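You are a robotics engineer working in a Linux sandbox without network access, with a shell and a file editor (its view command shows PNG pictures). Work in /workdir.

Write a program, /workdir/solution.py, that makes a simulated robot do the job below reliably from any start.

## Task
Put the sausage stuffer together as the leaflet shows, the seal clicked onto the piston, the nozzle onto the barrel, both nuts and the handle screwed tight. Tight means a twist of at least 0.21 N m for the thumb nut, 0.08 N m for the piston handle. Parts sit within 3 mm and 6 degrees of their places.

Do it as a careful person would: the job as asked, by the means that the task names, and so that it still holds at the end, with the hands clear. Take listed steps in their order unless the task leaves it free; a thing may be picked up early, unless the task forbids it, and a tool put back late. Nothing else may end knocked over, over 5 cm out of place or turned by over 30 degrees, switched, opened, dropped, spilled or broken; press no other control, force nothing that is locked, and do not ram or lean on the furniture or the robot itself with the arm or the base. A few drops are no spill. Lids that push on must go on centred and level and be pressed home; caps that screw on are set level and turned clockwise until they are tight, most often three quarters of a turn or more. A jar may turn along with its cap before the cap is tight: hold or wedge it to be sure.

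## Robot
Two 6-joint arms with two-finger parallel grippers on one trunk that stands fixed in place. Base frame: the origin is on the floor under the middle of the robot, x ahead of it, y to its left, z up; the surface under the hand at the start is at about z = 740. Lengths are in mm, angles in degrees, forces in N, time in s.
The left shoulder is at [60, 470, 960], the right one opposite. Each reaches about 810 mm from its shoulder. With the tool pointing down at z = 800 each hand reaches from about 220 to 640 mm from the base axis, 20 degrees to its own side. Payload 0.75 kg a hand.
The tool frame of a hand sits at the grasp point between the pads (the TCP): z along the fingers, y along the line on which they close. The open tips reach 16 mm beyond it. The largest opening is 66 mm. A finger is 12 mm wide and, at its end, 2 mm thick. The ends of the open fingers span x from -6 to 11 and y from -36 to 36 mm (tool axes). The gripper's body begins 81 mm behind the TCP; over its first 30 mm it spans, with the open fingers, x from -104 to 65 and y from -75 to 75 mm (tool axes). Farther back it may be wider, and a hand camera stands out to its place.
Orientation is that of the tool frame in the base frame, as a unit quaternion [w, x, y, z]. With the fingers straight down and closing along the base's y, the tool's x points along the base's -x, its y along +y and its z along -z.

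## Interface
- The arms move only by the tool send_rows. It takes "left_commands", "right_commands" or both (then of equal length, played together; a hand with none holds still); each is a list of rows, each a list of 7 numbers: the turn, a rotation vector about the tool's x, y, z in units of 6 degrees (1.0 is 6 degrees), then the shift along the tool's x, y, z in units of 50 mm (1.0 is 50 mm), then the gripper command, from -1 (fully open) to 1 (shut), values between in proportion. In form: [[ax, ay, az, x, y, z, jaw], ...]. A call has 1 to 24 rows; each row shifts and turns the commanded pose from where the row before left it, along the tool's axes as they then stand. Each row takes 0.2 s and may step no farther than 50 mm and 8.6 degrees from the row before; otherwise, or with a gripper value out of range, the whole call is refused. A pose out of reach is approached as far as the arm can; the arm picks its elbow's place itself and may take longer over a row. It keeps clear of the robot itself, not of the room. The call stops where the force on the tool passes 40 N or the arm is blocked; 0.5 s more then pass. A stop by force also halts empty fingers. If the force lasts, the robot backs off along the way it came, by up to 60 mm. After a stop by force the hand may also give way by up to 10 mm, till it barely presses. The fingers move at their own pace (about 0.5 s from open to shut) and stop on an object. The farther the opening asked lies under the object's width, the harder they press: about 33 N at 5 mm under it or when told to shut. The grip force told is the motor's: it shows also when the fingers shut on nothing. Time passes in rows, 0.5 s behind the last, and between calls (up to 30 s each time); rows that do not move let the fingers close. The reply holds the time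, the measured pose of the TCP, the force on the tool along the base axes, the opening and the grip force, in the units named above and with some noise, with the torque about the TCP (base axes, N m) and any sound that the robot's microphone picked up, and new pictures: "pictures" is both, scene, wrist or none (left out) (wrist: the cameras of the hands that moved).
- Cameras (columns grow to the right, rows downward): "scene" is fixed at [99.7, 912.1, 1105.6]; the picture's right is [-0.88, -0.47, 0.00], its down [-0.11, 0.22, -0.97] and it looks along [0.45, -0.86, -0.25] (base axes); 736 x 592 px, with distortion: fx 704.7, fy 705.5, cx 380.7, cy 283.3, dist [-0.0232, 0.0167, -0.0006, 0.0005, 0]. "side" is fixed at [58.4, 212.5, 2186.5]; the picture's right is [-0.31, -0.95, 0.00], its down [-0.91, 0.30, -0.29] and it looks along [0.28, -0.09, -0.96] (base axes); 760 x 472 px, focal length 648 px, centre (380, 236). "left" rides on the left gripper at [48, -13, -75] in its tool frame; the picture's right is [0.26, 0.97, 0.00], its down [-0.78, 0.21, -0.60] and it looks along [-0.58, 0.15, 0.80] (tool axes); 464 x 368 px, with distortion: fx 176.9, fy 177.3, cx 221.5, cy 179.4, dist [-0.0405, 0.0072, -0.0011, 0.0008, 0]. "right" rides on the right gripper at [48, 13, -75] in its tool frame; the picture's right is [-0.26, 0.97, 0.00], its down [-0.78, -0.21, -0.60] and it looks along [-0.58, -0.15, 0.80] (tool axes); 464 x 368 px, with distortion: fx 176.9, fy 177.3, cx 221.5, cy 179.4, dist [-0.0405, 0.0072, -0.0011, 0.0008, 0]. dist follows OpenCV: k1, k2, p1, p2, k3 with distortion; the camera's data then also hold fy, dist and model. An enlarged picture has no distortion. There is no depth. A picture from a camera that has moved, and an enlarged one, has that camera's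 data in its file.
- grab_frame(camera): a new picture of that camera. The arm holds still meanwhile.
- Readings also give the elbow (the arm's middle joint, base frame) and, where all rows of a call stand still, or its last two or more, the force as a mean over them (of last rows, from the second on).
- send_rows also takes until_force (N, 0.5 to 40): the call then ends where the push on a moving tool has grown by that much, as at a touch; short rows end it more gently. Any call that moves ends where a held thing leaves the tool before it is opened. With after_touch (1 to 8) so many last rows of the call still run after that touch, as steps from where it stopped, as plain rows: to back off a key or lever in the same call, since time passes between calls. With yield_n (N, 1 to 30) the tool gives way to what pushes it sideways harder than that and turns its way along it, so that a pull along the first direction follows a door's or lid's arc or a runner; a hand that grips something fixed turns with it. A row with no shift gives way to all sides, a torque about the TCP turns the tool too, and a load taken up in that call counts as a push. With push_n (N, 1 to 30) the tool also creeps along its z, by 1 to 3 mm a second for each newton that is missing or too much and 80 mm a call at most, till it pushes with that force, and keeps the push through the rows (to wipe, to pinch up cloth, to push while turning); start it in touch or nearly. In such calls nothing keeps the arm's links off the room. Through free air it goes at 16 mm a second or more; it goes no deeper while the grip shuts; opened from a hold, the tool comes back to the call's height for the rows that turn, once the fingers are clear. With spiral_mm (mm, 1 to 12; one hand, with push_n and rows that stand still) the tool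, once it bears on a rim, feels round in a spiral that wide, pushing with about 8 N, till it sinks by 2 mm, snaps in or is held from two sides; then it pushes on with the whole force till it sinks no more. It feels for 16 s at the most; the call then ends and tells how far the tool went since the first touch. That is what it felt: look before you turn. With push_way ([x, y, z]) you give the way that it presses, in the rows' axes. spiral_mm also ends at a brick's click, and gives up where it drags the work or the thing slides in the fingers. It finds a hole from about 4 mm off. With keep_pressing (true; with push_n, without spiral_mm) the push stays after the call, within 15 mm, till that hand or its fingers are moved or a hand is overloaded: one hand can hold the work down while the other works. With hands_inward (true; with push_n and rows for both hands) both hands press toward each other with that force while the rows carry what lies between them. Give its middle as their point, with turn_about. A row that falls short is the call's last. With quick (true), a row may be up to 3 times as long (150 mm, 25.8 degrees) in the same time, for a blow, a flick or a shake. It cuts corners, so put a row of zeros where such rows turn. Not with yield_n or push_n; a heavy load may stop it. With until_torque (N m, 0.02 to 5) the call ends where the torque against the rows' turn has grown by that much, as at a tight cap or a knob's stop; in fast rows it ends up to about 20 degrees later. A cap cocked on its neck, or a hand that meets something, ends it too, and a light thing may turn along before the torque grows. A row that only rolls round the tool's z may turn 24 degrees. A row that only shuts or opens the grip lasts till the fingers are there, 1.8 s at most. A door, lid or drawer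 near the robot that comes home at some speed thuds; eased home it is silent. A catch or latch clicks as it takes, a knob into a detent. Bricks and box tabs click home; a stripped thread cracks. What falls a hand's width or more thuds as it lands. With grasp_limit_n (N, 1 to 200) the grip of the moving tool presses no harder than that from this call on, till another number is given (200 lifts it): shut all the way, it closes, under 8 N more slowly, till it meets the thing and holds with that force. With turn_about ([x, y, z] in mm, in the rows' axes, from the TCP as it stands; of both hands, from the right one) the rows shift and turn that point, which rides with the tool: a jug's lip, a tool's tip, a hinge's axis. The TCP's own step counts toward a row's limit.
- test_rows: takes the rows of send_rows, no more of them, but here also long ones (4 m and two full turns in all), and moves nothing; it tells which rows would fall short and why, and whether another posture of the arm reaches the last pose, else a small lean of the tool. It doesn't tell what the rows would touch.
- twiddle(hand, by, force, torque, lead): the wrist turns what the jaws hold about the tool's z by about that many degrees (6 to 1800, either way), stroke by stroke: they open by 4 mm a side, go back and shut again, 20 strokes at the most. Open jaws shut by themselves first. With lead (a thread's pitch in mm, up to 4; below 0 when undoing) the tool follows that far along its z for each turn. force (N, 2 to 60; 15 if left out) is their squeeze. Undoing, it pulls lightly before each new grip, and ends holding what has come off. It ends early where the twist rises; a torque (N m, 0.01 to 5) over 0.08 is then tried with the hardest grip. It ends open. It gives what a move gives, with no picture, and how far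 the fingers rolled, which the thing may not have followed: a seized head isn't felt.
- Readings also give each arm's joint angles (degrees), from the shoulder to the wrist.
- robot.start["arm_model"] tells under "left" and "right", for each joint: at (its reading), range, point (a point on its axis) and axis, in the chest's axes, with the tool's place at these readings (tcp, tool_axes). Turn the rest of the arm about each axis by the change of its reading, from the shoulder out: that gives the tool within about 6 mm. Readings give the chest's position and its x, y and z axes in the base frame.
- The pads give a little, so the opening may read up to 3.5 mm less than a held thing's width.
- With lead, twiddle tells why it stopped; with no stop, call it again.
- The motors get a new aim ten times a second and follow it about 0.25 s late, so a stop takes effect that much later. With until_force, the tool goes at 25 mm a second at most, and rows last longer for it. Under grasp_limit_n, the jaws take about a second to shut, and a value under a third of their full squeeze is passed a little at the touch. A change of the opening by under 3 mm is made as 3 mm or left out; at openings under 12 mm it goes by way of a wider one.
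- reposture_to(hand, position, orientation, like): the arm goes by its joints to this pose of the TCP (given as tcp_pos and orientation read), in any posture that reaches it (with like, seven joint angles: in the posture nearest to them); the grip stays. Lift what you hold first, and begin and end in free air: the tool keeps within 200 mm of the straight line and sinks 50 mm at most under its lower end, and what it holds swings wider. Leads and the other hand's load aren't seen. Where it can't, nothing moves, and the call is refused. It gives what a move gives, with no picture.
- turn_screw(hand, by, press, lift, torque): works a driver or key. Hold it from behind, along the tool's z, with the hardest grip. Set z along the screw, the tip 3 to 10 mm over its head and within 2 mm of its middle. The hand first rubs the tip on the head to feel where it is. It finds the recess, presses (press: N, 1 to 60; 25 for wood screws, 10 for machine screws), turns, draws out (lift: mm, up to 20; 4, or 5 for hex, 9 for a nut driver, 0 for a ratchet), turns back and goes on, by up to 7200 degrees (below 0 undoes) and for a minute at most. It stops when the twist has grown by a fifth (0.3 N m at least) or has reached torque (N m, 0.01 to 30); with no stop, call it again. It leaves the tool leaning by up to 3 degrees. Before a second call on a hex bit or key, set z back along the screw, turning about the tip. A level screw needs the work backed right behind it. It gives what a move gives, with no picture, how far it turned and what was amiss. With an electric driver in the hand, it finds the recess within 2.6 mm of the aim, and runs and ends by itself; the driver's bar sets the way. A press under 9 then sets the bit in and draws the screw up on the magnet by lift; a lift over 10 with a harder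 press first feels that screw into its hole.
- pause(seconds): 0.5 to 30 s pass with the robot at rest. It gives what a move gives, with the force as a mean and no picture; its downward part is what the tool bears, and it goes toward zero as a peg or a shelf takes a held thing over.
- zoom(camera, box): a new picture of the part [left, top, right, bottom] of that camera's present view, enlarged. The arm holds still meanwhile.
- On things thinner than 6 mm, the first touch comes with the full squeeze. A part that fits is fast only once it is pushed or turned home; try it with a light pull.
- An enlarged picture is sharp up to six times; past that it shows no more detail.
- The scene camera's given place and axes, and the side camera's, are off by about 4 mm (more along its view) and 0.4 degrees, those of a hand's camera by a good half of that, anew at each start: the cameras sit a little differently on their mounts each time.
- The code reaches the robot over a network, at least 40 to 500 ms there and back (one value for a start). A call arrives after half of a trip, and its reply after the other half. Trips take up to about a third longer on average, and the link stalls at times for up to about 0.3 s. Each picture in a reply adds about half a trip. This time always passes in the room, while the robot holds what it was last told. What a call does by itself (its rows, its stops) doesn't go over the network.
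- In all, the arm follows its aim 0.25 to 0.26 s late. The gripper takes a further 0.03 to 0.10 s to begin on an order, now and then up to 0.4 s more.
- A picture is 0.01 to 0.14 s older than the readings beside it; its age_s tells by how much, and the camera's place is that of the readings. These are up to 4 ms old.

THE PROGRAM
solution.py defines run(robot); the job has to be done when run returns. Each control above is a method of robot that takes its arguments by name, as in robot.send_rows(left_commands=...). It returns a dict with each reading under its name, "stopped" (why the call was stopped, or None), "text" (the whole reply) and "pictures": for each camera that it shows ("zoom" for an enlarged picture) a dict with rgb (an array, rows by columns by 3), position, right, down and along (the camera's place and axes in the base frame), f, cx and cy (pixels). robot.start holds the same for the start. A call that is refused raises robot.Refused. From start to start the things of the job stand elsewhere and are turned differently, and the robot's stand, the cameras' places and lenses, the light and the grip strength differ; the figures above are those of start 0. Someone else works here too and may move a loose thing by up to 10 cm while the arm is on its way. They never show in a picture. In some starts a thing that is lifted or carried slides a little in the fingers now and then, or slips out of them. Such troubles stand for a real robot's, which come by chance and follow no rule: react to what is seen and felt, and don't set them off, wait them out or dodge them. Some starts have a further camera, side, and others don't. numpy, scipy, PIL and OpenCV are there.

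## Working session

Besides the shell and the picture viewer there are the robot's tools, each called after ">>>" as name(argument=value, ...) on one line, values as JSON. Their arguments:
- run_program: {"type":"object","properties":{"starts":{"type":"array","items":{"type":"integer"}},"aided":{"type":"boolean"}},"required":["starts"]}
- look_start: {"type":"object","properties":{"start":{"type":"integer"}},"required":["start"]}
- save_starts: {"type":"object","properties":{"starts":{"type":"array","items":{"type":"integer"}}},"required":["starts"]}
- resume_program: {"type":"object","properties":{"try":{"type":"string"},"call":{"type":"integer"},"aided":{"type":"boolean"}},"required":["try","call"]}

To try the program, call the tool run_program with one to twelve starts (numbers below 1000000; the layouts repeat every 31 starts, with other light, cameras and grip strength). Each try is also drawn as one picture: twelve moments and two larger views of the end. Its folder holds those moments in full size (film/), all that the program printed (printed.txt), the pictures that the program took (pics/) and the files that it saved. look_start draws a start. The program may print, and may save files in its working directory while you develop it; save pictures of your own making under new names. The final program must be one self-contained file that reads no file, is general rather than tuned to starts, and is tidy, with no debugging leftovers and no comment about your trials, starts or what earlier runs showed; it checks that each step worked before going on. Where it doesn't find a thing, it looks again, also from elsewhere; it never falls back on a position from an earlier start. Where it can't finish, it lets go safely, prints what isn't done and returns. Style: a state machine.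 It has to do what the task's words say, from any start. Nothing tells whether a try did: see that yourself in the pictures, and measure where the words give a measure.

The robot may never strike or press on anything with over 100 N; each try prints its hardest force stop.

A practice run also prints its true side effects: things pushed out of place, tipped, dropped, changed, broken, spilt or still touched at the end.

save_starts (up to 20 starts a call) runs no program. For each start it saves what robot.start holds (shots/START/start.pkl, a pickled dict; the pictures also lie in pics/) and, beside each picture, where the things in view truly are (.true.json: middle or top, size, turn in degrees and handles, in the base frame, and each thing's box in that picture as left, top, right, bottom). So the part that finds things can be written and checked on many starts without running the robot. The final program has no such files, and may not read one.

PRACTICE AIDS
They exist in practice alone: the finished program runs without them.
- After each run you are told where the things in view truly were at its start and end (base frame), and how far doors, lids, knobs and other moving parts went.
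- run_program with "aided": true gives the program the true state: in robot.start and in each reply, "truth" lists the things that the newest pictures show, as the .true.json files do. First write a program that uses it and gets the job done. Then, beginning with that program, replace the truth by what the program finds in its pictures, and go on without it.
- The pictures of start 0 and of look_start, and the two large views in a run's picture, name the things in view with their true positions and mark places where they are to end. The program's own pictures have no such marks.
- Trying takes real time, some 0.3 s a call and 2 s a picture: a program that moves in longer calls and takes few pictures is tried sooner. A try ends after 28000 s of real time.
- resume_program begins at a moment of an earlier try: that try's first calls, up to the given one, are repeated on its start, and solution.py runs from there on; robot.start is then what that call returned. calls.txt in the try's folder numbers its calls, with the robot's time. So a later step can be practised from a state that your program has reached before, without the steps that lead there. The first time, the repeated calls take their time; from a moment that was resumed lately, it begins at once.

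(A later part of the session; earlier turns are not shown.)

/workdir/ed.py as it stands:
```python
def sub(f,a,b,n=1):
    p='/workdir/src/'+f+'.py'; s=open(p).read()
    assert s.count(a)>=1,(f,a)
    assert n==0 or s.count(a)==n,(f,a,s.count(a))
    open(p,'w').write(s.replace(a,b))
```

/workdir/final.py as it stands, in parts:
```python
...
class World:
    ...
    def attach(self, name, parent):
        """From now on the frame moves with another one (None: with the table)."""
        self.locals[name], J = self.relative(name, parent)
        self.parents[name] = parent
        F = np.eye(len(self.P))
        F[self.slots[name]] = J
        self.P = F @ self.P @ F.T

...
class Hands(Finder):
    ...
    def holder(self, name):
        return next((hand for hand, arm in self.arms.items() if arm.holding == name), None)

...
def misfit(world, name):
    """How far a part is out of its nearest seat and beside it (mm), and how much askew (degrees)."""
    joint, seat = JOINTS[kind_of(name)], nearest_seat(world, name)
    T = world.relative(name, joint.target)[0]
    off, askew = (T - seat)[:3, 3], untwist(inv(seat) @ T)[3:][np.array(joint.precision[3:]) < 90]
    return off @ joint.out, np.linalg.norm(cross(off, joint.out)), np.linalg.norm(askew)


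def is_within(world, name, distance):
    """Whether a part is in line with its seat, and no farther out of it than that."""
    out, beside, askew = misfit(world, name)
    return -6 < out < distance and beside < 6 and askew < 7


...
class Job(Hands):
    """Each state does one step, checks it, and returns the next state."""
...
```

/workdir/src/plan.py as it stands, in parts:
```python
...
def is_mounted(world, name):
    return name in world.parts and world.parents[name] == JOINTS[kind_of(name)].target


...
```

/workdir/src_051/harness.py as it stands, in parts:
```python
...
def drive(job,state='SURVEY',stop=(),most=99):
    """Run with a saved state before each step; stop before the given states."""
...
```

```bash
cd /workdir; for d in 060_start34 061_start45 062_start49 063_start86; do echo == $d; awk '/DROP /{f=1} f' runs/$d/log.txt | grep -v "nut\|handle\|bridge\|: base\|SAVED\|try right\|try left\|sweep" | cut -c1-170 | head -48; done
```

```text
== 060_start34
DROP [ 2.12 -2.2   0.  ]
  call 163 send_rows None heard: thud
TROUBLE SEAL Dropped('let fall') call 163
   at run > go > fit_seal > thread_seal > line_up
STATE RECOVER clock 260 real 326
  pic 103 scene f=3454: seal* REJECT 0.37 n213 s2.1 w13 -1.0 0.4 8.5 2.4 2.9 -1.7
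  pic 104 right f=1047: seal 0.99 n433 s5.3 w10 4.7 -2.0 1.4 7.8 9.5 3.8
  pic 105 right f=646: piston 0.80 n339 s1.8 w15 0.5 -0.1 1.3 -0.2 0.1 13.1
 RECOVERED SEAL seal(511.4 -590.1 760.2 | yaw -20.3 tilt 12.4)
STATE SEAL clock 274 real 351
  pic 110 right f=857: piston 0.82 n378 s1.0 w6 -1.7 0.5 -0.1 0.0 0.2 1.2; seal 0.93 n341 s4.0 w12 3.0 -0.4 5.6 10.6 7.3 0.0
  pic 111 right f=908: piston 0.92 n478 s1.2 w4 1.1 -0.5 2.0 -0.1 -0.0 -0.0; seal 1.06 n394 s1.4 w3 -0.6 -1.6 0.1 -0.1 -0.0 0.0
 SEAL (-1.9 -2.3 15.6 | yaw -74.9 tilt 12.8)
  pic 112 right f=342: piston 0.90 n372 s0.6 w3 -0.2 -0.2 0.5 0.0 0.1 -0.1; seal 0.94 n340 s0.6 w1 0.0 0.2 -0.3 -0.0 0.0 -0.1
  pic 113 right f=441: piston 0.94 n583 s0.5 w2 0.0 -0.1 0.3 0.0 -0.0 -0.0; seal 0.79 n560 s0.4 w1 -0.0 0.1 -0.2 -0.0 0.0 0.0
  pic 114 right f=481: piston 0.88 n539 s5.2 w6 -6.3 4.3 0.6 0.0 0.1 4.3; seal REJECT 0.42 n450 s4.4 w11 11.3 -1.1 0.8 -1.6 11.4 -0.1
  pic 115 right f=905: piston 0.73 n356 s0.8 w3 -1.5 0.2 0.2 -0.0 0.0 0.0; seal REJECT 0.26 n359 s1.1 w14 -1.7 -3.8 -0.6 -0.3 0.6 -0.0
  pic 116 right f=905: piston* 0.68 n399 s0.9 w3 -1.3 0.8 -0.0 0.0 0.1 0.1; seal REJECT 0.31 n363 s2.4 w14 3.2 -7.2 1.5 -0.9 -2.4 -0.1
  pic 117 right f=694: piston 0.91 n428 s0.9 w3 -1.0 0.3 0.7 0.0 0.0 0.1; seal REJECT 0.28 n390 s2.7 w14 7.1 -1.8 -2.2 -5.2 2.2 -0.0
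  pic 118 right f=706: piston 0.90 n401 s1.1 w3 0.2 -0.0 1.0 -0.0 0.0 0.1; seal REJECT 0.26 n393 s3.2 w12 7.7 2.4 -1.8 -8.6 -0.8 0.1
TROUBLE SEAL Trouble('the seal is not on the piston') call 209
   at run > go > fit_seal > press_seal > see_seal
STATE RECOVER clock 359 real 443
  pic 120 right f=1060: seal* REJECT 0.33 n506 s3.4 w10 7.5 -8.3 5.4 0.9 -0.8 -0.3
  pic 121 right f=1059: seal* 0.59 n407 s4.5 w6 11.6 -0.3 4.1 -0.6 2.7 -1.0
  pic 122 right f=1046: piston 0.96 n309 s3.0 w3 -1.1 3.3 2.6 0.3 0.1 -0.0
 RECOVERED SEAL seal(513.8 -592.5 761.1 | yaw -20.4 tilt 3.0)
STATE SEAL clock 379 real 473
  pic 127 right f=866: piston* 0.70 n334 s0.6 w4 -1.2 0.5 0.2 -0.0 -0.0 -0.2; seal REJECT 0.28 n307 s0.7 w13 -0.7 -0.3 -2.3 -1.3 0.6 0.1
  pic 128 right f=896: piston* 0.69 n392 s0.6 w3 -0.8 0.4 0.2 -0.0 0.0 0.4; seal REJECT 0.51 n251 s5.4 w14 -0.4 -0.6 12.0 0.6 18.2 -0.0
  pic 129 right f=905: piston* 0.67 n380 s0.7 w4 1.2 0.2 0.0 0.0 -0.1 0.2; seal REJECT 0.28 n347 s1.5 w13 4.4 2.6 -0.7 1.2 0.4 -0.0
  pic 130 right f=681: piston 0.94 n400 s0.6 w3 -0.6 -0.4 0.4 -0.0 0.0 -0.1; seal REJECT 0.29 n420 s2.5 w13 0.0 -6.6 0.5 5.6 -3.5 -0.1
  pic 131 right f=706: piston 0.86 n466 s1.0 w3 1.0 -0.1 1.0 -0.0 0.0 0.2; seal REJECT 0.25 n378 s3.3 w12 6.4 2.9 -2.2 -8.9 -4.3 0.1
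TROUBLE SEAL Trouble('the seal is not on the piston') call 238
   at run > go > fit_seal > press_seal > see_seal
STATE RECOVER clock 425 real 524
  pic 133 right f=1047: seal* REJECT 0.38 n477 s3.2 w9 5.3 5.4 3.0 -1.1 1.9 2.5
  pic 134 right f=1060: seal* REJECT 0.37 n469 s3.8 w10 12.2 2.7 -0.7 -0.1 0.9 0.1
  pic 147 right f=621: piston 0.83 n442 s0.9 w2 1.1 0.0 1.2 -0.1 0.0 0.0
 RECOVERED SEAL seal(513.3 -592.8 757.2 | yaw -1.2 tilt 23.3)
STATE SEAL clock 446 real 558
 REACH seal right cost 6.8 lean 43 (513.3 -592.8 757.2 | yaw -1.2 tilt 23.3) to (502.6 -588.7 761.2 | yaw 1.1 tilt 0.1) call 256
  pic 152 right f=628: seal 0.93 n497 s1.0 w5 -0.3 1.3 0.5 0.1 -0.0 0.2
  pic 153 right f=486: seal 0.90 n418 s0.7 w2 -0.1 0.4 -0.6 0.0 0.0 0.1
  pic 154 right f=567: seal 0.91 n520 s1.0 w2 -0.3 0.3 -0.4 0.0 0.0 0.1
  gripped tool (544.6 -615.7 767.2 | yaw 40.4 tilt 137.1) open 5.1 F [ 2.1 -1.3 -0.2] M [ 0.04 -0.01 -0.01] call 266
  pic 155 right f=392: seal 0.88 n309 s1.8 w10 1.0 2.0 1.1 -1.5 3.0 -3.8
  pic 156 right f=401: seal 0.85 n294 s0.3 w4 0.0 0.0 -0.1 -0.1 0.2 -0.0
== 061_start45
DROP [-10.28  -1.86   0.  ]
  call 172 send_rows None heard: thud
TROUBLE SEAL Dropped('let fall') call 172
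   at run > go > fit_seal > thread_seal > line_up
STATE RECOVER clock 270 real 312
  pic 105 right f=1060: seal* 0.59 n428 s4.7 w8 6.7 10.7 -0.2 -4.3 3.4 -0.1
  pic 106 right f=715: piston* 0.64 n345 s2.9 w2 3.5 0.3 3.7 0.2 -0.5 -0.1
 RECOVERED SEAL seal(473.2 -419.8 752.7 | yaw 128.7 tilt 5.6)
STATE SEAL clock 282 real 331
  pic 111 right f=653: piston 0.76 n444 s0.6 w6 0.7 -0.0 0.4 0.1 0.0 -0.0; seal REJECT 0.39 n378 s4.5 w12 1.9 10.7 -4.4 -11.7 2.6 -0.1
  pic 112 right f=670: piston* 0.67 n456 s0.5 w3 -0.0 0.3 -0.0 0.0 0.0 -0.1; seal REJECT 0.60 n443 s5.2 w12 -0.5 7.5 -2.3 -14.1 12.4 0.2
  pic 113 right f=648: piston 0.85 n453 s0.5 w4 0.3 -0.3 0.4 -0.0 0.0 0.1; seal REJECT 0.35 n405 s5.0 w13 6.5 9.2 1.5 -11.6 9.0 0.2
  pic 114 right f=665: piston* 0.57 n378 s2.3 w3 -1.6 -0.1 -2.1 0.0 0.3 -0.0; seal 0.57 n465 s4.5 w8 1.4 2.0 -3.8 -14.1 8.7 0.1
  pic 115 right f=874: piston* 0.68 n380 s0.5 w3 -0.6 -0.1 0.1 0.0 0.0 0.1; seal REJECT 0.11 n308 s2.1 w5 -5.9 -1.5 -1.8 -0.2 -0.3 0.8
 SEAL (-1.6 0.2 5.4 | yaw 118.8 tilt 16.6)
  pic 116 right f=344: piston 0.94 n392 s0.7 w3 -0.5 -0.1 0.3 0.0 -0.0 -0.1; seal REJECT 0.57 n268 s3.5 w6 3.8 9.2 4.4 0.2 0.1 -0.4
  pic 117 right f=405: piston 0.93 n542 s0.5 w2 -0.1 -0.0 0.1 0.1 0.0 0.1; seal REJECT 0.53 n419 s3.4 w11 5.4 8.7 3.6 -0.1 0.1 -0.2
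  pic 118 right f=450: piston 0.85 n473 s1.6 w6 -2.4 -0.5 -0.3 -0.0 0.0 -1.1; seal REJECT 0.43 n442 s4.3 w10 6.5 10.1 -0.6 -6.4 7.0 -0.6
  pic 119 right f=665: piston 0.89 n455 s0.6 w3 0.5 -0.0 0.2 0.1 -0.0 0.1; seal REJECT 0.25 n410 s2.7 w13 6.2 -2.8 1.3 7.0 2.5 0.4
  pic 120 right f=875: piston* 0.66 n390 s0.3 w3 -0.1 -0.2 0.0 0.0 0.0 0.0; seal REJECT 0.32 n289 s3.1 w14 -0.8 1.9 -12.2 -0.1 -1.6 -0.2
  pic 121 right f=671: piston* 0.70 n465 s1.4 w3 1.2 -0.8 0.6 -0.1 -0.1 -0.0; seal REJECT 0.56 n446 s6.4 w9 5.9 3.7 -4.2 -13.1 12.9 -0.0
  pic 122 right f=676: piston 0.89 n441 s0.4 w3 -0.2 0.2 -0.0 0.1 0.0 -0.0; seal REJECT 0.31 n406 s4.3 w13 4.9 9.1 -0.8 -8.4 8.4 -0.0
TROUBLE SEAL Trouble('the seal is not on the piston') call 225
   at run > go > fit_seal > press_seal > see_seal
STATE RECOVER clock 388 real 437
  pic 124 right f=1062: seal* 0.52 n432 s4.8 w8 7.4 10.5 -0.3 -3.4 2.5 1.1
  pic 125 right f=1059: seal* 0.49 n514 s2.2 w5 1.9 2.4 5.1 0.3 -0.3 -0.2
  pic 126 right f=1004: seal* REJECT 0.46 n638 s3.5 w8 1.1 1.7 -2.5 -5.4 4.2 -1.9
  pic 139 right f=831: piston 0.88 n496 s1.0 w3 0.3 -0.7 0.4 0.0 0.0 0.0
 RECOVERED SEAL seal(469.2 -418.9 756.4 | yaw -150.9 tilt 23.5)
STATE SEAL clock 409 real 472
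 REACH seal right cost 7.2 lean 39 (469.2 -418.9 756.4 | yaw -150.9 tilt 23.5) to (480.8 -418.9 761.2 | yaw -152.1 tilt 0.1) call 244
  pic 144 right f=597: seal 0.99 n432 s1.6 w4 -1.2 1.1 0.9 0.1 0.3 -0.0
  pic 145 right f=439: seal 0.98 n383 s0.9 w2 -0.3 0.3 0.0 0.0 0.1 0.0
  pic 146 right f=495: seal 0.96 n468 s0.8 w2 -0.1 -0.1 0.2 0.0 0.1 0.0
  gripped tool (436.5 -439.3 767.0 | yaw 133.1 tilt 140.1) open 5.9 F [ 0.8 -0.1  0.3] M [-0.05  0.04 -0.06] call 255
  pic 147 right f=341: seal 0.88 n322 s2.0 w11 -0.5 -1.9 3.2 1.5 3.8 2.9
  pic 148 right f=338: seal 0.82 n259 s0.3 w4 0.1 -0.1 0.1 -0.2 -0.2 0.1
  pic 149 right f=284: piston 0.77 n332 s3.3 w3 -1.0 1.6 -0.8 0.0 0.2 0.4; seal 0.88 n216 s0.2 w2 0.0 -0.0 0.0 0.0 -0.1 -0.1
  pic 150 left f=1058: piston 0.91 n437 s1.4 w4 -1.7 3.7 1.8 0.0 -0.0 0.0; seal 0.93 n290 s2.2 w1 -0.1 0.5 1.0 0.5 0.2 0.0
  pic 151 right f=272: piston* 0.65 n317 s1.1 w1 -0.0 0.2 -0.1 -0.0 0.0 0.2; seal 0.87 n205 s0.8 w2 0.0 -0.2 -0.6 0.0 -0.1 0.0
  lined up sd[0.2 0.2 0.3 0.5 0.3 0.8] seal h 6.0 (0.1 -0.1 6.0 | yaw -0.6 tilt 0.7) F [ 2.9 -1.7 -1.3] open 5.7 call 269
  push(0,) seal h 0.5 (0.1 -0.6 0.5 | yaw -0.4 tilt 0.3) F [-2.6  0.6  1. ] open 5.7 call 270
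  pic 152 right f=419: piston 1.09 n310 s0.4 w6 0.4 0.4 -0.0 0.0 -0.0 0.3; seal 1.01 n221 s0.4 w6 -0.0 -0.5 -1.0 0.0 -0.2 0.0
  pic 153 left f=1059: piston 1.02 n377 s1.5 w1 -1.3 2.4 1.5 -0.1 0.0 0.1; seal 0.94 n287 s0.8 w2 0.2 1.3 -0.1 0.1 0.1 -0.1
 SEAL (-0.1 0.2 9.2 | yaw -160.4 tilt 0.1)
  pic 154 right f=342: piston 0.87 n406 s1.3 w2 -0.6 0.8 0.8 0.0 0.1 -0.0; seal 0.89 n315 s0.4 w1 0.1 0.1 -0.1 0.1 0.0 -0.0
  pic 155 right f=406: piston 0.94 n554 s1.3 w2 -0.2 0.4 0.2 -0.1 -0.0 0.1; seal 0.90 n440 s0.3 w1 0.0 -0.0 -0.1 0.0 -0.0 -0.0
== 062_start49
DROP [-6.43 -4.27  0.  ]
  call 169 send_rows None heard: thud
TROUBLE SEAL Dropped('let fall') call 169
   at run > go > fit_seal > thread_seal > line_up
STATE RECOVER clock 246 real 343
  pic 106 right f=1055: seal* 0.52 n387 s4.4 w9 -5.3 -11.9 -0.2 5.4 -0.6 3.5
  pic 107 scene f=4171: seal* REJECT 0.24 n370 s2.7 w11 -4.9 1.3 -3.1 -4.1 3.1 8.4
  pic 108 right f=992: seal* 0.47 n621 s4.2 w7 -3.9 -8.2 1.1 -0.6 0.2 -0.3
  pic 109 right f=1043: seal* 0.57 n501 s0.8 w2 0.0 -0.5 -1.9 -0.1 -0.0 -0.1
  pic 110 right f=1059: piston 0.92 n430 s4.2 w3 4.0 0.5 2.8 -0.0 -0.1 0.3
 RECOVERED SEAL seal(503.6 -314.8 757.9 | yaw -28.8 tilt 5.5)
STATE SEAL clock 272 real 384
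  pic 115 right f=822: piston* 0.55 n380 s0.3 w8 0.1 0.4 0.2 -0.0 -0.0 -0.1; seal 0.51 n356 s3.7 w11 -2.7 -2.5 -1.8 9.0 -9.3 0.0
  pic 116 scene f=4171: piston 0.80 n583 s1.6 w6 -2.7 8.6 4.4 -0.1 0.1 -0.0; seal REJECT 0.20 n349 s3.3 w6 -3.8 -9.1 3.1 -0.1 0.0 -0.1
  pic 117 right f=665: piston 0.84 n406 s1.4 w4 0.5 0.2 1.3 -0.0 -0.0 0.1; seal REJECT 0.31 n354 s4.0 w7 -0.9 -12.5 2.6 0.1 0.2 0.5
  pic 118 right f=685: piston 0.91 n473 s1.0 w2 -0.0 0.8 0.3 0.1 -0.0 -0.1; seal REJECT 0.45 n479 s3.9 w9 -2.5 -12.1 2.2 0.3 0.1 1.0
  pic 119 left f=1044: piston 0.86 n424 s1.6 w4 -2.8 2.1 0.8 -0.0 0.1 -0.0; seal REJECT 0.33 n317 s3.9 w6 -1.4 -12.0 2.9 -0.0 0.1 0.2
 SEAL (-1.8 0.9 7.4 | yaw -37.8 tilt 13.1)
TROUBLE SEAL NoWay("the right arm can't reach") call 201
   at run > go > fit_seal > press_seal > go > travel > solve
STATE RECOVER clock 306 real 426
  pic 121 right f=1055: seal* 0.49 n387 s4.9 w8 -5.9 -12.8 -2.3 3.5 0.1 -5.5
  pic 122 scene f=4211: seal* REJECT 0.28 n331 s1.8 w10 0.0 -0.0 -1.7 -2.7 2.7 5.0
  pic 123 right f=1058: seal 0.74 n471 s3.9 w5 -3.8 -6.6 5.0 -0.5 0.7 -0.1
  pic 124 right f=877: piston 0.78 n466 s3.9 w3 3.8 1.2 2.2 0.2 -0.4 0.2
 RECOVERED SEAL seal(501.5 -315.4 756.9 | yaw -37.5 tilt 3.3)
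STATE SEAL clock 335 real 464
  pic 129 right f=839: piston* 0.62 n378 s0.6 w5 -0.5 -0.8 0.5 0.1 -0.0 -0.1; seal REJECT 0.32 n237 s4.8 w12 1.0 -2.4 -15.0 10.5 3.0 0.0
  pic 130 right f=670: piston* 0.62 n399 s0.9 w2 0.3 -0.0 0.4 0.0 0.0 0.1; seal REJECT 0.31 n270 s4.1 w12 -0.7 -0.2 -13.7 6.5 6.0 -0.1
  pic 131 scene f=4171: piston 0.84 n570 s1.1 w2 -1.4 8.4 3.0 -0.0 0.0 0.0; seal REJECT 0.43 n259 s2.9 w13 1.0 -1.0 -12.0 1.1 2.4 -0.2
  pic 132 right f=681: piston* 0.72 n458 s0.5 w3 0.0 0.0 0.2 -0.0 0.0 0.1; seal REJECT 0.53 n429 s5.1 w12 -7.4 -8.7 -2.4 14.0 -5.3 -0.1
  pic 133 right f=895: piston* 0.52 n425 s1.7 w2 -0.1 0.2 1.1 0.1 -0.0 -0.0; seal REJECT 0.47 n357 s4.5 w13 -6.7 -4.7 -2.9 11.9 -9.0 -0.1
TROUBLE SEAL Trouble('the seal is not on the piston') call 230
   at run > go > fit_seal > press_seal > see_seal
STATE RECOVER clock 351 real 487
  pic 135 right f=1052: seal* 0.50 n344 s5.1 w8 -4.0 -10.4 -4.2 7.6 -2.8 -0.1
  pic 136 scene f=4167: seal* REJECT 0.27 n318 s4.2 w10 -7.2 13.4 -5.4 -4.2 -0.3 -5.7
  pic 137 right f=1058: seal 0.69 n481 s4.4 w5 -4.3 -6.8 5.2 -0.3 0.5 -0.2
  pic 138 right f=876: piston 0.78 n467 s3.4 w3 3.1 0.7 1.9 0.1 -0.4 0.0
 RECOVERED SEAL seal(502.2 -314.8 756.9 | yaw -32.3 tilt 7.9)
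STATE SEAL clock 380 real 524
  pic 143 right f=648: piston* 0.67 n409 s0.3 w5 -0.3 0.1 0.1 -0.0 0.0 -0.2; seal REJECT 0.50 n384 s4.8 w12 -8.4 -7.2 -5.1 10.8 -6.8 -0.9
  pic 144 right f=665: piston* 0.52 n424 s0.5 w3 -0.6 -0.1 -0.2 -0.0 0.1 -0.1; seal REJECT 0.57 n468 s5.3 w12 -1.6 -9.4 -2.2 16.1 -8.3 0.3
  pic 145 right f=670: piston* 0.60 n390 s0.5 w3 0.3 -0.0 0.3 0.1 0.0 0.0; seal REJECT 0.32 n257 s4.7 w13 1.4 -1.8 -16.9 6.7 2.1 -0.0
  pic 146 right f=676: piston* 0.60 n434 s0.5 w2 -0.1 0.1 -0.2 0.0 0.1 0.0; seal 0.51 n288 s4.4 w9 -2.3 -1.5 -10.9 9.1 -7.5 -0.1
  pic 147 scene f=4171: piston 0.80 n637 s1.0 w1 -1.5 7.6 2.9 -0.0 -0.0 0.0; seal REJECT 0.19 n239 s2.4 w6 4.4 5.6 -1.2 -0.1 -0.1 -0.4
 SEAL (-2.4 0.6 -1.5 | yaw -41.1 tilt 11.8)
  pic 148 right f=323: piston 0.75 n512 s1.1 w2 0.4 -0.6 0.4 -0.1 -0.2 0.0; seal 0.43 n175 s1.6 w2 0.2 1.5 -1.5 0.0 -0.1 0.0
== 063_start86
DROP [4.97 9.81 0.  ]
  call 173 send_rows None heard: thud
TROUBLE SEAL Dropped('let fall') call 173
   at run > go > fit_seal > thread_seal > line_up
STATE RECOVER clock 305 real 420
  pic 106 right f=1058: seal* REJECT 0.38 n465 s2.9 w9 -0.3 8.1 2.0 0.8 -1.2 -4.9
  pic 107 right f=1059: seal* 0.61 n415 s4.3 w7 5.4 11.3 0.7 -2.2 0.7 -4.1
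  pic 108 right f=1059: piston 0.91 n335 s1.1 w21 -4.5 -4.8 2.0 -0.1 0.2 -0.5
 RECOVERED SEAL seal(429.6 -386.1 758.9 | yaw -2.0 tilt 2.7)
STATE SEAL clock 321 real 450
  pic 113 right f=856: piston* 0.52 n372 s1.8 w7 3.7 1.2 -0.4 0.3 -0.4 0.4; seal REJECT 0.26 n267 s3.3 w13 3.1 6.9 -8.8 -4.4 -0.2 -0.1
  pic 114 right f=653: piston* 0.61 n429 s1.1 w3 1.0 0.6 0.2 0.1 -0.0 0.1; seal REJECT 0.51 n314 s4.3 w12 8.6 3.8 -7.0 -9.8 4.6 0.1
  pic 115 right f=857: piston* 0.61 n383 s1.2 w5 0.8 -0.6 0.0 -0.1 -0.1 -0.6; seal REJECT 0.41 n215 s4.5 w14 -1.1 -0.1 15.4 -8.9 3.1 -0.0
  pic 116 right f=665: piston 0.84 n396 s1.6 w3 1.4 0.3 0.6 -0.0 0.0 0.0; seal REJECT 0.34 n397 s1.7 w13 -2.8 -3.1 -2.6 4.0 0.0 0.0
  pic 117 right f=682: piston* 0.66 n453 s1.1 w3 0.9 0.7 0.2 0.0 -0.1 0.0; seal REJECT 0.33 n384 s4.7 w13 8.6 9.0 -4.8 -7.3 8.0 -0.0
TROUBLE SEAL Trouble('the seal is not on the piston') call 201
   at run > go > fit_seal > press_seal > see_seal
STATE RECOVER clock 368 real 509
  pic 119 right f=1058: seal* REJECT 0.39 n463 s3.4 w9 -2.5 8.4 3.8 -0.2 0.2 0.2
  pic 120 right f=1059: seal* 0.50 n352 s1.3 w4 -1.2 -0.2 -6.6 -0.0 0.0 -0.1
  pic 121 right f=1046: seal* REJECT 0.29 n433 s2.7 w10 1.9 8.4 2.0 -0.3 -1.0 -0.4
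  pic 134 right f=526: piston* 0.66 n356 s0.6 w2 -0.7 -0.1 0.5 -0.1 0.1 -0.0
 RECOVERED SEAL seal(435.4 -385.6 757.1 | yaw 113.7 tilt 23.7)
STATE SEAL clock 404 real 571
 REACH seal right cost 9.0 lean 41 (435.4 -385.6 757.1 | yaw 113.7 tilt 23.7) to (429.1 -395.4 761.0 | yaw 102.1 tilt 0.1) call 221
  pic 139 right f=602: seal 0.86 n531 s1.5 w5 -0.1 -1.4 1.7 -0.0 -0.1 0.1
  pic 140 right f=440: seal 0.82 n395 s1.2 w2 -0.3 -0.6 -0.5 -0.0 -0.1 -0.1
  pic 141 right f=503: seal 0.80 n491 s0.8 w2 -0.1 -0.2 -0.2 -0.0 -0.1 0.0
  gripped tool (438.5 -346.7 766.2 | yaw 8.4 tilt 138.8) open 6.2 F [ 0.5  1.3 -0.2] M [-0.06 -0.06  0.  ] call 232
  pic 142 right f=342: seal 0.74 n312 s2.5 w11 -2.1 -3.2 2.8 2.8 1.0 4.6
  pic 143 right f=343: seal 0.69 n273 s0.4 w4 -0.0 -0.2 0.2 -0.0 0.2 0.3
  pic 144 right f=295: piston REJECT 0.79 n402 s6.2 w4 5.2 0.9 0.1 0.1 -0.7 0.0; seal 0.76 n238 s0.3 w2 0.0 -0.0 0.0 0.1 0.1 0.1
  pic 145 scene f=4152: piston* 0.71 n317 s1.8 w6 3.3 5.3 1.4 -0.1 0.2 1.4; seal 0.87 n277 s1.8 w3 -4.4 0.4 -1.6 0.1 0.8 -0.0
  pic 146 left f=1058: piston 0.86 n256 s1.2 w4 -0.9 1.7 2.6 -0.1 0.0 -0.1; seal 1.04 n87 s0.6 w1 0.1 -0.2 -0.0 0.1 0.0 0.0
  pic 147 left f=1047: piston* 0.65 n319 s0.3 w3 -0.0 0.2 0.2 0.0 0.1 0.0; seal 0.66 n201 s0.9 w1 -0.2 0.2 0.2 0.0 0.2 0.0
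  pic 148 right f=281: piston 0.80 n373 s2.5 w2 0.4 -0.1 0.5 0.3 -0.4 -0.4; seal 0.83 n223 s0.3 w2 0.0 -0.0 -0.1 0.1 0.0 0.0
  lined up sd[0.2 0.2 0.4 0.5 0.4 0.8] seal h 6.4 (-0.1 0.1 6.4 | yaw -0.8 tilt 0.1) F [-1.9 -0.9  1.7] open 6.2 call 246
  push(0,) seal h 0.6 (1.1 -0.1 0.6 | yaw -1.4 tilt 0.2) F [-0.8 -1.1  1. ] open 6.2 call 247
  pic 149 right f=432: piston 1.00 n332 s1.0 w7 0.5 -0.5 0.9 -0.0 -0.1 -0.2; seal 0.93 n236 s0.4 w6 -0.4 -0.1 -0.8 -0.1 0.5 -0.0
  pic 150 scene f=4155: piston 0.96 n471 s1.7 w1 -1.6 6.6 2.3 -0.0 0.1 0.3; seal 0.93 n354 s0.8 w3 -0.4 0.2 0.4 0.0 -0.4 0.0
 SEAL (0.0 -0.3 9.2 | yaw 98.6 tilt 0.1)
  pic 151 right f=331: piston 0.96 n415 s1.0 w2 -0.2 0.2 0.4 0.1 -0.0 -0.2; seal 0.87 n316 s0.5 w1 -0.2 -0.1 -0.3 -0.0 0.0 0.0
  pic 152 right f=406: piston 0.89 n533 s1.1 w2 -0.2 -0.1 0.7 -0.0 0.0 0.0; seal 0.91 n449 s0.7 w1 -0.2 -0.0 -0.3 0.0 0.1 -0.1
  call 267 send_rows None heard: snap
  pic 153 right f=654: piston 1.03 n428 s0.6 w5 -0.8 0.4 0.2 -0.0 0.1 0.3; seal 0.89 n301 s0.8 w10 -1.0 -0.8 -2.4 0.1 -0.0 -0.0
  pic 154 right f=884: piston 0.92 n442 s1.1 w3 -0.8 -0.4 0.7 -0.1 -0.0 -0.1; seal 0.95 n342 s1.4 w3 1.5 0.2 -0.0 -0.1 0.2 0.1
 SEAL (0.0 -0.0 7.9 | yaw 98.6 tilt 0.1)
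STATE PISTON clock 517 real 772
```

```bash
cd /workdir && grep -h "^ SEAL (" runs/04[45]_*/log.txt | awk '{gsub(/[()|]/,""); o=sqrt($2*$2+$3*$3); if(o>mo)mo=o; if($8>mt)mt=$8; n++} END{print n,"max offset",mo,"max tilt",mt}'; python3 - <<'E'
from ed import sub
sub('job','''        if not self.holder("seal") and is_within(world, "seal", 6):
            world.attach("seal", "piston")
        if not is_mounted(world, "seal"):
''','''        if self.seal_is_level():
            world.attach("seal", "piston")
        else:
''')
sub('job','''    def thread_seal(self):''','''    def seal_is_level(self):
        """Whether the seal lies level round the piston's head."""
        out, beside, askew = misfit(self.world, "seal")
        return not self.holder("seal") and out < 0 and beside < 4 and askew < 7

    def thread_seal(self):''')
sub('job','''        if not seen or np.linalg.norm(world.locals["seal"][:2, 3]) > 4:''','''        if not (seen and self.seal_is_level()):''')
sub('job','''            if fit and fit.score > SURE:
                return
''','''            if fit and fit.score > (0.8 if name == "seal" else SURE):
                return
''')
E
sed -n '/def fit_seal/,/def press_seal/p' src/job.py
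```

```text
42 max offset 0.728011 max tilt 8.7
    def fit_seal(self):
        world = self.world
        if self.seal_is_level():
            world.attach("seal", "piston")
        else:
            insertion = self.thread_seal()
            insertion.arm.glide(insertion.tool(22), 10)
            self.check_load(insertion.hand)
            insertion.line_up(3, (0.4, 0.4, 0.5, 0.7, 0.7, 99))
            insertion.push(0)
            self.let_go(insertion.hand, "piston", 8)
            insertion.arm.glide(shift(z=15) @ insertion.arm.pose)
            self.withdraw(insertion.hand)
        for _ in range(3):
            if self.press_seal():
                return self.next_step("seal")
        raise Trouble("the seal does not click on")

    def seal_is_level(self):
        """Whether the seal lies level round the piston's head."""
        out, beside, askew = misfit(self.world, "seal")
        return not self.holder("seal") and out < 0 and beside < 4 and askew < 7

    def thread_seal(self):
        """Get the seal into a hand and round the piston's rod, or over its end."""
        world = self.world
        if self.holder("seal") or misfit(world, "seal")[1] > 25:
            insertion = self.bring("seal")
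            insertion.line_up(insertion.joint.entry)
            return insertion
        piston, seat = world.pose("piston"), nearest_seat(world, "seal")
        ways = [[piston @ shift(z=height) @ seat @ rz(angle) for height in (22, 0)] for angle in (0, 20, -20)]
        move = Planner(world).choose("seal", ways, ASKEW_GRASPS, ["piston"], extra=np.array([0, 2, 2]))
        if move is None:
            raise NoWay("the seal can't be lifted off the piston's head")
        self.take("seal", move, 25)
        return Insertion(self, move.hand, inv(piston) @ move.way[-1])

    def see_seal(self):
        """Check that the seal lies round the piston's head. Returns its height there."""
        world = self.world
        world.loosen("piston", (1.5, 1.5, 0.1, 0.1, 0.1, 2))
        world.put("seal", shift(z=FLANGE + 1.5) @ rz(yaw_of(world.locals["seal"])), (1.5, 1.5, 4, 4, 4, 1), "piston")
        near = ball(apply(world.pose("piston"), (0, 0, HUB_TOP)), 50)
        seen = self.measure("seal", "piston", np.eye(4), (0.4, 0.4, 0.3, 0.7, 0.7, 99), near, self.free_hands())
        if not (seen and self.seal_is_level()):
            world.forget("seal")
            raise Trouble("the seal is not on the piston")
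        return world.locals["seal"][2, 3]

    def press_seal(self):
```

>>> resume_program(try="044_start49", call=143)

```text
start 49: the program ran to its end; ended at 388 s after 105 calls; force stops 0; side effects: none; picture: runs/064_start49/film.png
truly, at the start (base frame, mm): stuffer base middle [486.0, 154.0, 826.0], turned 174.0 degrees; stuffer barrel middle [510.0, 474.0, 799.0], turned -97.0 degrees; stuffer piston middle [515.0, -293.0, 836.0], turned -22.0 degrees; guide bridge middle [434.0, -226.0, 751.0], turned -87.0 degrees; sausage nozzle middle [374.0, 354.0, 764.0], turned -97.0 degrees; piston seal middle [507.0, -134.0, 750.0], turned 165.0 degrees; thumb nut middle [467.0, 364.0, 754.0], turned -45.0 degrees; thumb nut middle [412.0, -45.0, 750.0], turned -84.0 degrees; piston handle middle [332.0, -129.0, 759.0], turned -1.0 degrees; parts tray middle [449.0, -225.0, 745.0], turned -87.0 degrees; oregano shaker middle [695.0, -151.0, 786.0], turned -90.0 degrees; fennel shaker middle [695.0, -227.0, 786.0], turned -90.0 degrees; parts tray middle [440.0, 422.0, 752.0], turned -97.0 degrees
truly, at the end (base frame, mm): stuffer base middle [387.0, 116.0, 826.0], turned -139.0 degrees; stuffer barrel middle [376.0, 128.0, 814.0], turned -139.0 degrees; stuffer piston middle [513.0, -292.0, 836.0], turned -21.0 degrees; guide bridge middle [434.0, -226.0, 751.0], turned -87.0 degrees; sausage nozzle middle [318.0, 194.0, 780.0], turned -138.0 degrees; piston seal middle [513.0, -292.0, 758.0], turned 135.0 degrees; thumb nut middle [467.0, 364.0, 754.0], turned -45.0 degrees; thumb nut middle [412.0, -45.0, 750.0], turned -84.0 degrees; piston handle middle [332.0, -129.0, 759.0], turned -1.0 degrees; parts tray middle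 [449.0, -225.0, 745.0], turned -87.0 degrees; chili shaker middle [695.0, -379.0, 786.0], turned -90.0 degrees; parts tray middle [440.0, 422.0, 752.0], turned -97.0 degrees; parmesan shaker middle [695.0, -303.0, 786.0], turned -90.0 degrees; parts tray middle [695.0, -265.0, 745.0], turned -90.0 degrees; fennel shaker middle [695.0, -227.0, 786.0], turned -90.0 degrees
SEAL
trouble: let fall
RECOVER
SEAL
PISTON
not done: piston, bridge, first nut, second nut, handle
```

>>> resume_program(try="044_start34", call=142)

```text
start 34: the program ran to its end; ended at 421 s after 126 calls; force stops 0; side effects: none; picture: runs/065_start34/film.png
truly, at the start (base frame, mm): stuffer base middle [501.0, -191.0, 826.0], turned -80.0 degrees; stuffer barrel middle [538.0, 195.0, 799.0], turned -94.0 degrees; stuffer piston middle [508.0, -588.0, 836.0], turned -94.0 degrees; guide bridge middle [368.0, -551.0, 751.0], turned -5.0 degrees; sausage nozzle middle [407.0, 70.0, 764.0], turned -94.0 degrees; piston seal middle [516.0, -468.0, 750.0], turned -94.0 degrees; thumb nut middle [358.0, 250.0, 754.0], turned -75.0 degrees; thumb nut middle [348.0, -338.0, 750.0], turned -131.0 degrees; piston handle middle [321.0, -440.0, 759.0], turned 79.0 degrees; parts tray middle [471.0, 140.0, 752.0], turned -94.0 degrees; parts tray middle [427.0, -522.0, 745.0], turned -94.0 degrees; oregano shaker middle [695.0, -451.0, 786.0], turned -90.0 degrees
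truly, at the end (base frame, mm): stuffer base middle [501.0, -191.0, 826.0], turned -80.0 degrees; stuffer barrel middle [485.0, -194.0, 814.0], turned -80.0 degrees; stuffer piston middle [508.0, -588.0, 836.0], turned -94.0 degrees; guide bridge middle [368.0, -551.0, 751.0], turned -5.0 degrees; sausage nozzle middle [398.0, -209.0, 781.0], turned -81.0 degrees; piston seal middle [508.0, -588.0, 758.0], turned -120.0 degrees; thumb nut middle [358.0, 250.0, 754.0], turned -75.0 degrees; thumb nut middle [348.0, -338.0, 750.0], turned -131.0 degrees; piston handle middle [321.0, -440.0, 759.0], turned 79.0 degrees; parts tray middle [427.0, -522.0, 745.0], turned -94.0 degrees; parmesan shaker middle [695.0, -603.0, 786.0], turned -90.0 degrees; chili shaker middle [695.0, -679.0, 786.0], turned -90.0 degrees; parts tray middle [695.0, -565.0, 745.0], turned -90.0 degrees; fennel shaker middle [695.0, -527.0, 786.0], turned -90.0 degrees; oregano shaker middle [695.0, -451.0, 786.0], turned -90.0 degrees; table caddy middle [890.0, -560.0, 755.0], turned -90.0 degrees
SEAL
trouble: let fall
RECOVER
SEAL
trouble: the seal is not where it was
RECOVER
SEAL
trouble: the seal can't be lifted off the piston's head
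RECOVER
SEAL
PISTON
not done: piston, bridge, first nut, second nut, handle
```

>>> resume_program(try="044_start59", call=156)

```text
start 59: the program ran to its end; ended at 397 s after 121 calls; force stops 0; side effects: none; picture: runs/066_start59/film.png
truly, at the start (base frame, mm): stuffer base middle [430.0, 83.0, 826.0], turned 156.0 degrees; stuffer barrel middle [511.0, 509.0, 799.0], turned -94.0 degrees; stuffer piston middle [537.0, -298.0, 836.0], turned -97.0 degrees; guide bridge middle [451.0, -229.0, 751.0], turned -86.0 degrees; sausage nozzle middle [381.0, 382.0, 764.0], turned -94.0 degrees; piston seal middle [530.0, -150.0, 750.0], turned -67.0 degrees; thumb nut middle [301.0, 416.0, 754.0], turned -10.0 degrees; thumb nut middle [327.0, -245.0, 754.0], turned 95.0 degrees; piston handle middle [351.0, -133.0, 759.0], turned -164.0 degrees; parts tray middle [444.0, 453.0, 752.0], turned -94.0 degrees; parts tray middle [466.0, -228.0, 745.0], turned -86.0 degrees
truly, at the end (base frame, mm): stuffer base middle [348.0, 47.0, 826.0], turned 104.0 degrees; stuffer barrel middle [364.0, 51.0, 814.0], turned 105.0 degrees; stuffer piston middle [538.0, -297.0, 836.0], turned -97.0 degrees; guide bridge middle [451.0, -229.0, 751.0], turned -86.0 degrees; sausage nozzle middle [449.0, 73.0, 781.0], turned 105.0 degrees; piston seal middle [538.0, -297.0, 758.0], turned 81.0 degrees; thumb nut middle [301.0, 416.0, 754.0], turned -10.0 degrees; thumb nut middle [327.0, -245.0, 754.0], turned 95.0 degrees; piston handle middle [351.0, -133.0, 759.0], turned -164.0 degrees; parts tray middle [466.0, -228.0, 745.0], turned -86.0 degrees; chili shaker middle [695.0, -379.0, 786.0], turned -90.0 degrees; parmesan shaker middle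 [695.0, -303.0, 786.0], turned -90.0 degrees; parts tray middle [695.0, -265.0, 745.0], turned -90.0 degrees; fennel shaker middle [695.0, -227.0, 786.0], turned -90.0 degrees; oregano shaker middle [695.0, -151.0, 786.0], turned -90.0 degrees; parts tray middle [444.0, 453.0, 752.0], turned -94.0 degrees
SEAL
trouble: the seal slipped out of the right hand
RECOVER
SEAL
trouble: let fall
RECOVER
SEAL
PISTON
not done: piston, bridge, first nut, second nut, handle
```

```bash
cd /workdir && grep "^ SEAL (" runs/04[45]_*/log.txt | awk '{t=$NF; gsub(/\)/,"",t); if(t+0>2) print}'; f=$(grep -l "^ SEAL (.*tilt 8.7" runs/04[45]_*/log.txt); grep -B8 -A10 "^ SEAL (.*tilt 8.7" $f | cut -c1-190; echo; awk '/DROP /{f=1} f' runs/065_start34/log.txt | grep -v "nut\|handle\|bridge\|: base\|SAVED" | cut -c1-170 | head -70
```

```text
runs/044_start48/log.txt: SEAL (-0.0 -0.1 13.4 | yaw 20.2 tilt 8.7)
  pic 119 right f=292: piston 0.77 n306 s1.9 w5 1.4 0.5 0.6 -0.0 0.1 0.0; seal 0.87 n209 s0.2 w2 -0.0 -0.0 -0.2 -0.0 -0.0 0.1
  pic 120 scene f=3995: piston* 0.58 n377 s0.9 w1 1.7 6.3 2.3 -0.0 -0.0 0.0; seal 0.74 n259 s1.1 w2 -2.6 -3.3 -1.2 -0.3 -0.0 -0.1
  pic 121 scene f=3995: piston* 0.51 n361 s0.9 w1 1.7 6.2 2.2 -0.0 -0.0 0.0; seal 0.59 n256 s2.9 w1 2.0 2.9 2.0 1.1 0.1 0.1
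  pic 122 right f=285: piston 0.75 n329 s1.1 w2 0.1 -0.2 0.4 -0.1 0.0 0.0; seal 0.89 n202 s1.0 w1 0.0 -0.1 -0.6 0.0 -0.1 0.0
  lined up sd[0.3 0.2 0.3 0.3 0.2 0.8] seal h 5.9 (0.1 0.0 5.9 | yaw 0.4 tilt 0.6) F [ 2.7  0.1 -1.6] open 5.8 call 195
  push(0,) seal h 1.1 (-0.1 0.8 1.1 | yaw 0.2 tilt 0.2) F [-1.4  0.3  3.6] open 5.8 call 196
  pic 123 right f=434: piston 0.89 n340 s0.6 w6 0.3 0.0 0.6 -0.0 0.0 -0.0; seal 0.98 n243 s2.3 w7 -0.1 -0.1 3.8 8.6 -0.3 -0.1
  pic 124 scene f=3995: piston* 0.66 n392 s1.3 w1 1.6 7.1 2.6 -0.1 -0.0 0.0; seal 0.84 n363 s0.8 w3 -2.2 -3.0 -0.4 0.1 -0.1 0.0
 SEAL (-0.0 -0.1 13.4 | yaw 20.2 tilt 8.7)
  pic 125 right f=322: piston 0.79 n364 s1.9 w4 -0.7 3.7 0.4 0.3 0.3 0.1; seal 0.94 n301 s0.5 w1 -0.0 0.1 -0.5 0.1 0.0 -0.0
  pic 126 right f=415: piston 1.02 n505 s1.1 w2 0.1 0.3 0.2 0.1 -0.1 0.0; seal 0.94 n457 s0.4 w1 -0.1 0.0 -0.3 0.0 0.0 -0.0
  call 216 send_rows None heard: snap
  pic 127 right f=461: piston 0.97 n512 s0.7 w6 0.1 -0.5 0.7 -0.1 -0.0 -0.2; seal 0.94 n425 s0.5 w6 -0.0 0.4 -1.8 0.9 0.1 0.1
  pic 128 scene f=3995: piston 0.91 n560 s0.8 w1 1.4 5.2 1.9 0.0 -0.0 0.1; seal 0.85 n381 s1.9 w3 1.5 1.9 1.0 -0.7 -0.0 0.1
 SEAL (-0.0 0.1 8.1 | yaw 20.3 tilt 0.2)
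SAVED 220 at call 220
STATE PISTON clock 408 real 596
 REACH piston right cost 0.2 lean 20 (392.2 -397.9 743.8 | yaw 6.4 tilt 0.1) to (337.9 -20.4 763.1 | yaw 23.7 tilt 0.1) call 220
  pic 129 right f=456: piston 0.84 n304 s1.4 w3 -0.2 -1.4 1.2 -0.1 0.1 -0.0

DROP [ 2.12 -2.2   0.  ]
  call 163 send_rows None heard: thud
TROUBLE SEAL Dropped('let fall') call 163
   at run > go > fit_seal > thread_seal > line_up
STATE RECOVER clock 260 real 55
  pic 103 scene f=3490: seal* REJECT 0.36 n227 s2.3 w11 -0.8 0.7 10.1 1.4 0.8 -0.0
  pic 104 right f=1058: seal 0.80 n409 s3.3 w5 2.8 -5.3 3.1 0.5 0.0 0.1
  pic 105 right f=994: seal 0.69 n613 s2.8 w6 2.6 -4.2 0.1 0.1 -0.4 0.0
  pic 106 sweep right seal f=370 step 3.1 2.3s: 0.32 (523 -603); 0.20 (436 -559)
  pic 107 sweep right seal f=1059 step 4.3 0.1s: 0.80 (511 -591)
  pic 108 try right seal tilt19 level f=1059 score 0.18 n480 s2.0 (522.1 -599.1 754.6 | yaw -87.8 tilt 19.0)
  pic 109 try right seal tilt19 lean f=1059 score 0.17 n474 s1.9 (522.1 -599.1 754.0 | yaw -89.9 tilt 26.1)
  pic 110 try right seal tilt0 level f=1059 score 0.15 n358 s1.2 (523.7 -599.6 743.8 | yaw -1.2 tilt 0.0)
  pic 111 try right seal tilt0 lean f=1059 score 0.16 n357 s1.1 (522.2 -600.5 744.5 | yaw 2.5 tilt 3.6)
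  pic 112 try right seal tilt19 level f=1059 score 0.86 n461 s2.0 (510.7 -590.1 760.0 | yaw -87.7 tilt 18.8)
  pic 113 try right seal tilt19 lean f=1059 score 0.86 n481 s1.7 (510.3 -590.9 759.7 | yaw -89.3 tilt 12.6)
  pic 114 try right seal tilt19 level f=1059 score 0.82 n465 s2.3 (511.6 -590.2 759.6 | yaw -110.1 tilt 18.8)
  pic 115 try right seal tilt19 lean f=1059 score 0.82 n476 s1.6 (511.7 -590.8 760.3 | yaw -119.3 tilt 15.3)
  pic 116 try right seal tilt0 level f=1059 score 0.67 n469 s5.6 (510.9 -592.0 757.6 | yaw -0.4 tilt 0.2)
  pic 117 try right seal tilt0 lean f=1059 score 0.86 n444 s4.7 (510.4 -590.9 759.4 | yaw -0.0 tilt 12.1)
  pic 118 right f=840: piston* 0.51 n369 s1.5 w3 0.7 0.9 1.5 0.1 -0.1 0.1
  pic 119 right f=821: piston 0.79 n345 s2.0 w17 0.1 1.2 2.2 -0.1 0.1 14.3
 RECOVERED SEAL seal(510.4 -590.0 755.7 | yaw -87.8 tilt 18.9)
STATE SEAL clock 295 real 114
 REACH seal right cost 9.2 lean 68 (510.4 -590.0 755.7 | yaw -87.8 tilt 18.9) to (509.2 -587.1 761.2 | yaw -83.5 tilt 0.0) call 184
  pic 124 right f=735: seal* REJECT 0.36 n393 s4.2 w10 -6.9 4.2 1.8 -0.6 -0.1 1.8
TROUBLE SEAL Trouble('the seal is not where it was') call 186
   at run > go > fit_seal > thread_seal > take > reach_for > watch
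STATE RECOVER clock 301 real 120
  pic 126 right f=1060: seal* 0.51 n495 s2.2 w7 0.6 0.1 4.9 0.2 2.9 -0.1
  pic 127 right f=1060: seal 0.71 n469 s4.2 w7 4.2 -0.1 -0.6 -0.1 7.7 3.9
  pic 128 sweep right seal f=382 step 2.9 2.6s: 0.28 (514 -595); 0.22 (433 -555)
  pic 129 sweep right seal f=414 step 5.5 0.4s: 0.52 (518 -584); 0.33 (438 -548)
  pic 130 sweep right seal f=1046 step 4.3 0.1s: 0.66 (514 -588)
  pic 131 try right seal tilt19 level f=1046 score 0.32 n445 s1.5 (514.3 -586.8 755.5 | yaw 87.5 tilt 19.0)
  pic 132 try right seal tilt19 lean f=1046 score 0.29 n478 s1.6 (514.2 -586.5 755.9 | yaw 86.1 tilt 16.9)
  pic 133 try right seal tilt0 level f=1046 score 0.40 n244 s4.1 (513.5 -596.7 743.6 | yaw 0.3 tilt 0.0)
  pic 134 try right seal tilt0 lean f=1046 score 0.59 n321 s5.2 (512.3 -596.5 747.7 | yaw 0.5 tilt 10.5)
  pic 135 try right seal tilt19 level f=1046 score 0.34 n440 s0.5 (514.0 -587.7 754.5 | yaw 88.9 tilt 19.0)
  pic 136 try right seal tilt19 lean f=1046 score 0.44 n471 s3.7 (510.4 -589.8 758.7 | yaw 88.0 tilt 3.3)
  pic 137 try right seal tilt19 level f=1046 score 0.30 n477 s0.6 (513.1 -587.1 756.8 | yaw 59.9 tilt 19.1)
  pic 138 try right seal tilt19 lean f=1046 score 0.45 n472 s3.9 (510.5 -587.8 762.1 | yaw 58.4 tilt 5.0)
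  pic 139 try right seal tilt0 level f=1046 score 0.54 n240 s1.1 (509.3 -598.3 744.7 | yaw 2.1 tilt 0.0)
  pic 140 try right seal tilt0 lean f=1046 score 1.04 n432 s4.4 (510.8 -591.4 758.8 | yaw 3.5 tilt 13.4)
  pic 141 right f=626: piston 0.80 n394 s1.6 w2 1.8 0.3 -0.2 0.0 -0.1 0.0
 RECOVERED SEAL seal(509.9 -592.5 753.5 | yaw 3.5 tilt 13.3)
STATE SEAL clock 333 real 175
TROUBLE SEAL NoWay("the seal can't be lifted off the piston's head") call 207
   at run > go > fit_seal > thread_seal
STATE RECOVER clock 333 real 175
  pic 147 right f=1060: seal 0.91 n507 s2.9 w4 0.3 4.1 4.4 0.3 -0.2 0.1
  pic 148 right f=621: piston 0.83 n345 s2.5 w1 -2.1 -0.7 0.1 -0.0 0.1 0.1
 RECOVERED SEAL seal(510.3 -589.7 760.1 | yaw 3.7 tilt 13.4)
STATE SEAL clock 350 real 201
 REACH seal right cost 5.1 lean 57 (510.3 -589.7 760.1 | yaw 3.7 tilt 13.4) to (509.7 -585.2 760.8 | yaw -3.3 tilt 0.1) call 220
  pic 153 right f=607: seal 0.94 n486 s1.6 w4 0.1 1.7 -1.2 0.3 -0.0 0.0
  pic 154 right f=461: seal 0.89 n379 s1.1 w2 0.3 0.7 -0.9 0.0 -0.0 0.1
  pic 155 right f=522: seal 0.84 n457 s0.9 w2 -0.1 0.1 -0.6 0.0 -0.0 -0.0
  gripped tool (478.2 -593.8 783.9 | yaw 72.1 tilt 122.9) open 5.4 F [ 0.5 -0.5  0. ] M [ 0.03 -0.02  0.02] call 233
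  pic 156 right f=367: seal 0.83 n296 s1.0 w10 0.4 0.9 0.4 -1.9 0.2 1.8
  pic 157 right f=376: seal 0.82 n282 s0.4 w4 0.0 0.0 -0.1 -0.5 -0.1 -0.0
  pic 158 right f=330: piston 0.84 n351 s1.3 w3 0.2 -0.6 0.6 -0.0 0.0 -0.1; seal 0.88 n248 s0.2 w2 0.0 0.0 -0.0 -0.2 0.0 -0.0
  pic 159 scene f=3490: piston* 0.69 n274 s2.2 w1 2.1 1.4 1.1 0.0 0.1 0.1; seal 0.82 n152 s1.7 w2 -0.5 1.5 0.5 -0.9 -0.2 0.0
  pic 160 right f=316: piston 0.82 n377 s0.5 w1 -0.1 0.0 0.3 -0.0 0.0 0.0; seal 0.87 n238 s0.3 w2 0.0 0.1 -0.2 0.1 0.1 -0.0
  lined up sd[0.2 0.2 0.4 0.5 0.3 0.8] seal h 5.4 (-0.1 0.5 5.4 | yaw 0.1 tilt 0.4) F [ 1.9 -0.6 -1.1] open 5.4 call 246
  push(0,) seal h 0.4 (0.3 -0.1 0.4 | yaw -0.1 tilt 0.1) F [-1.1  1.4  1.2] open 5.4 call 247
  pic 161 right f=458: piston 0.94 n261 s0.3 w6 -0.1 -0.0 0.3 0.0 0.0 0.2; seal 0.93 n257 s0.3 w6 0.2 0.3 -0.7 -0.1 0.5 0.0
  pic 162 scene f=3457: piston* 0.67 n237 s0.8 w1 2.3 2.2 1.2 0.0 -0.0 -0.1; seal 0.93 n196 s0.7 w2 0.1 -0.8 0.2 0.2 -0.3 -0.0
 SEAL (0.2 -0.0 9.3 | yaw -60.1 tilt 0.2)
  pic 163 right f=361: piston 0.98 n416 s0.8 w1 -0.2 -0.2 0.5 -0.0 0.1 -0.1; seal 0.90 n328 s0.4 w1 0.0 0.2 -0.3 -0.0 -0.0 -0.0
```

```bash
cd /workdir && python3 - <<'E'
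from ed import sub
sub('job','''        """Whether the seal lies level round the piston's head."""''','''        """Whether the seal lies squarely enough round the piston's head to be pressed home."""''')
sub('job','out < 0 and beside < 4 and askew < 7','out < 0 and beside < 2.2 and askew < 11')
sub('job','seal_is_level','seal_is_centred',0)
E
python3 build.py final.py; python3 unused.py; cp -r src src_066
cat > solution.py <<'E'
import sys; sys.path.insert(0,'/workdir/src')
from harness import *
def run(robot):
    job=Job(robot); drive(job,most=12)
E
```

```text
3069 lines; longest 120
unused []
twice []
long []
methods []
attrs set()
funcs ['run']
never set run state
```

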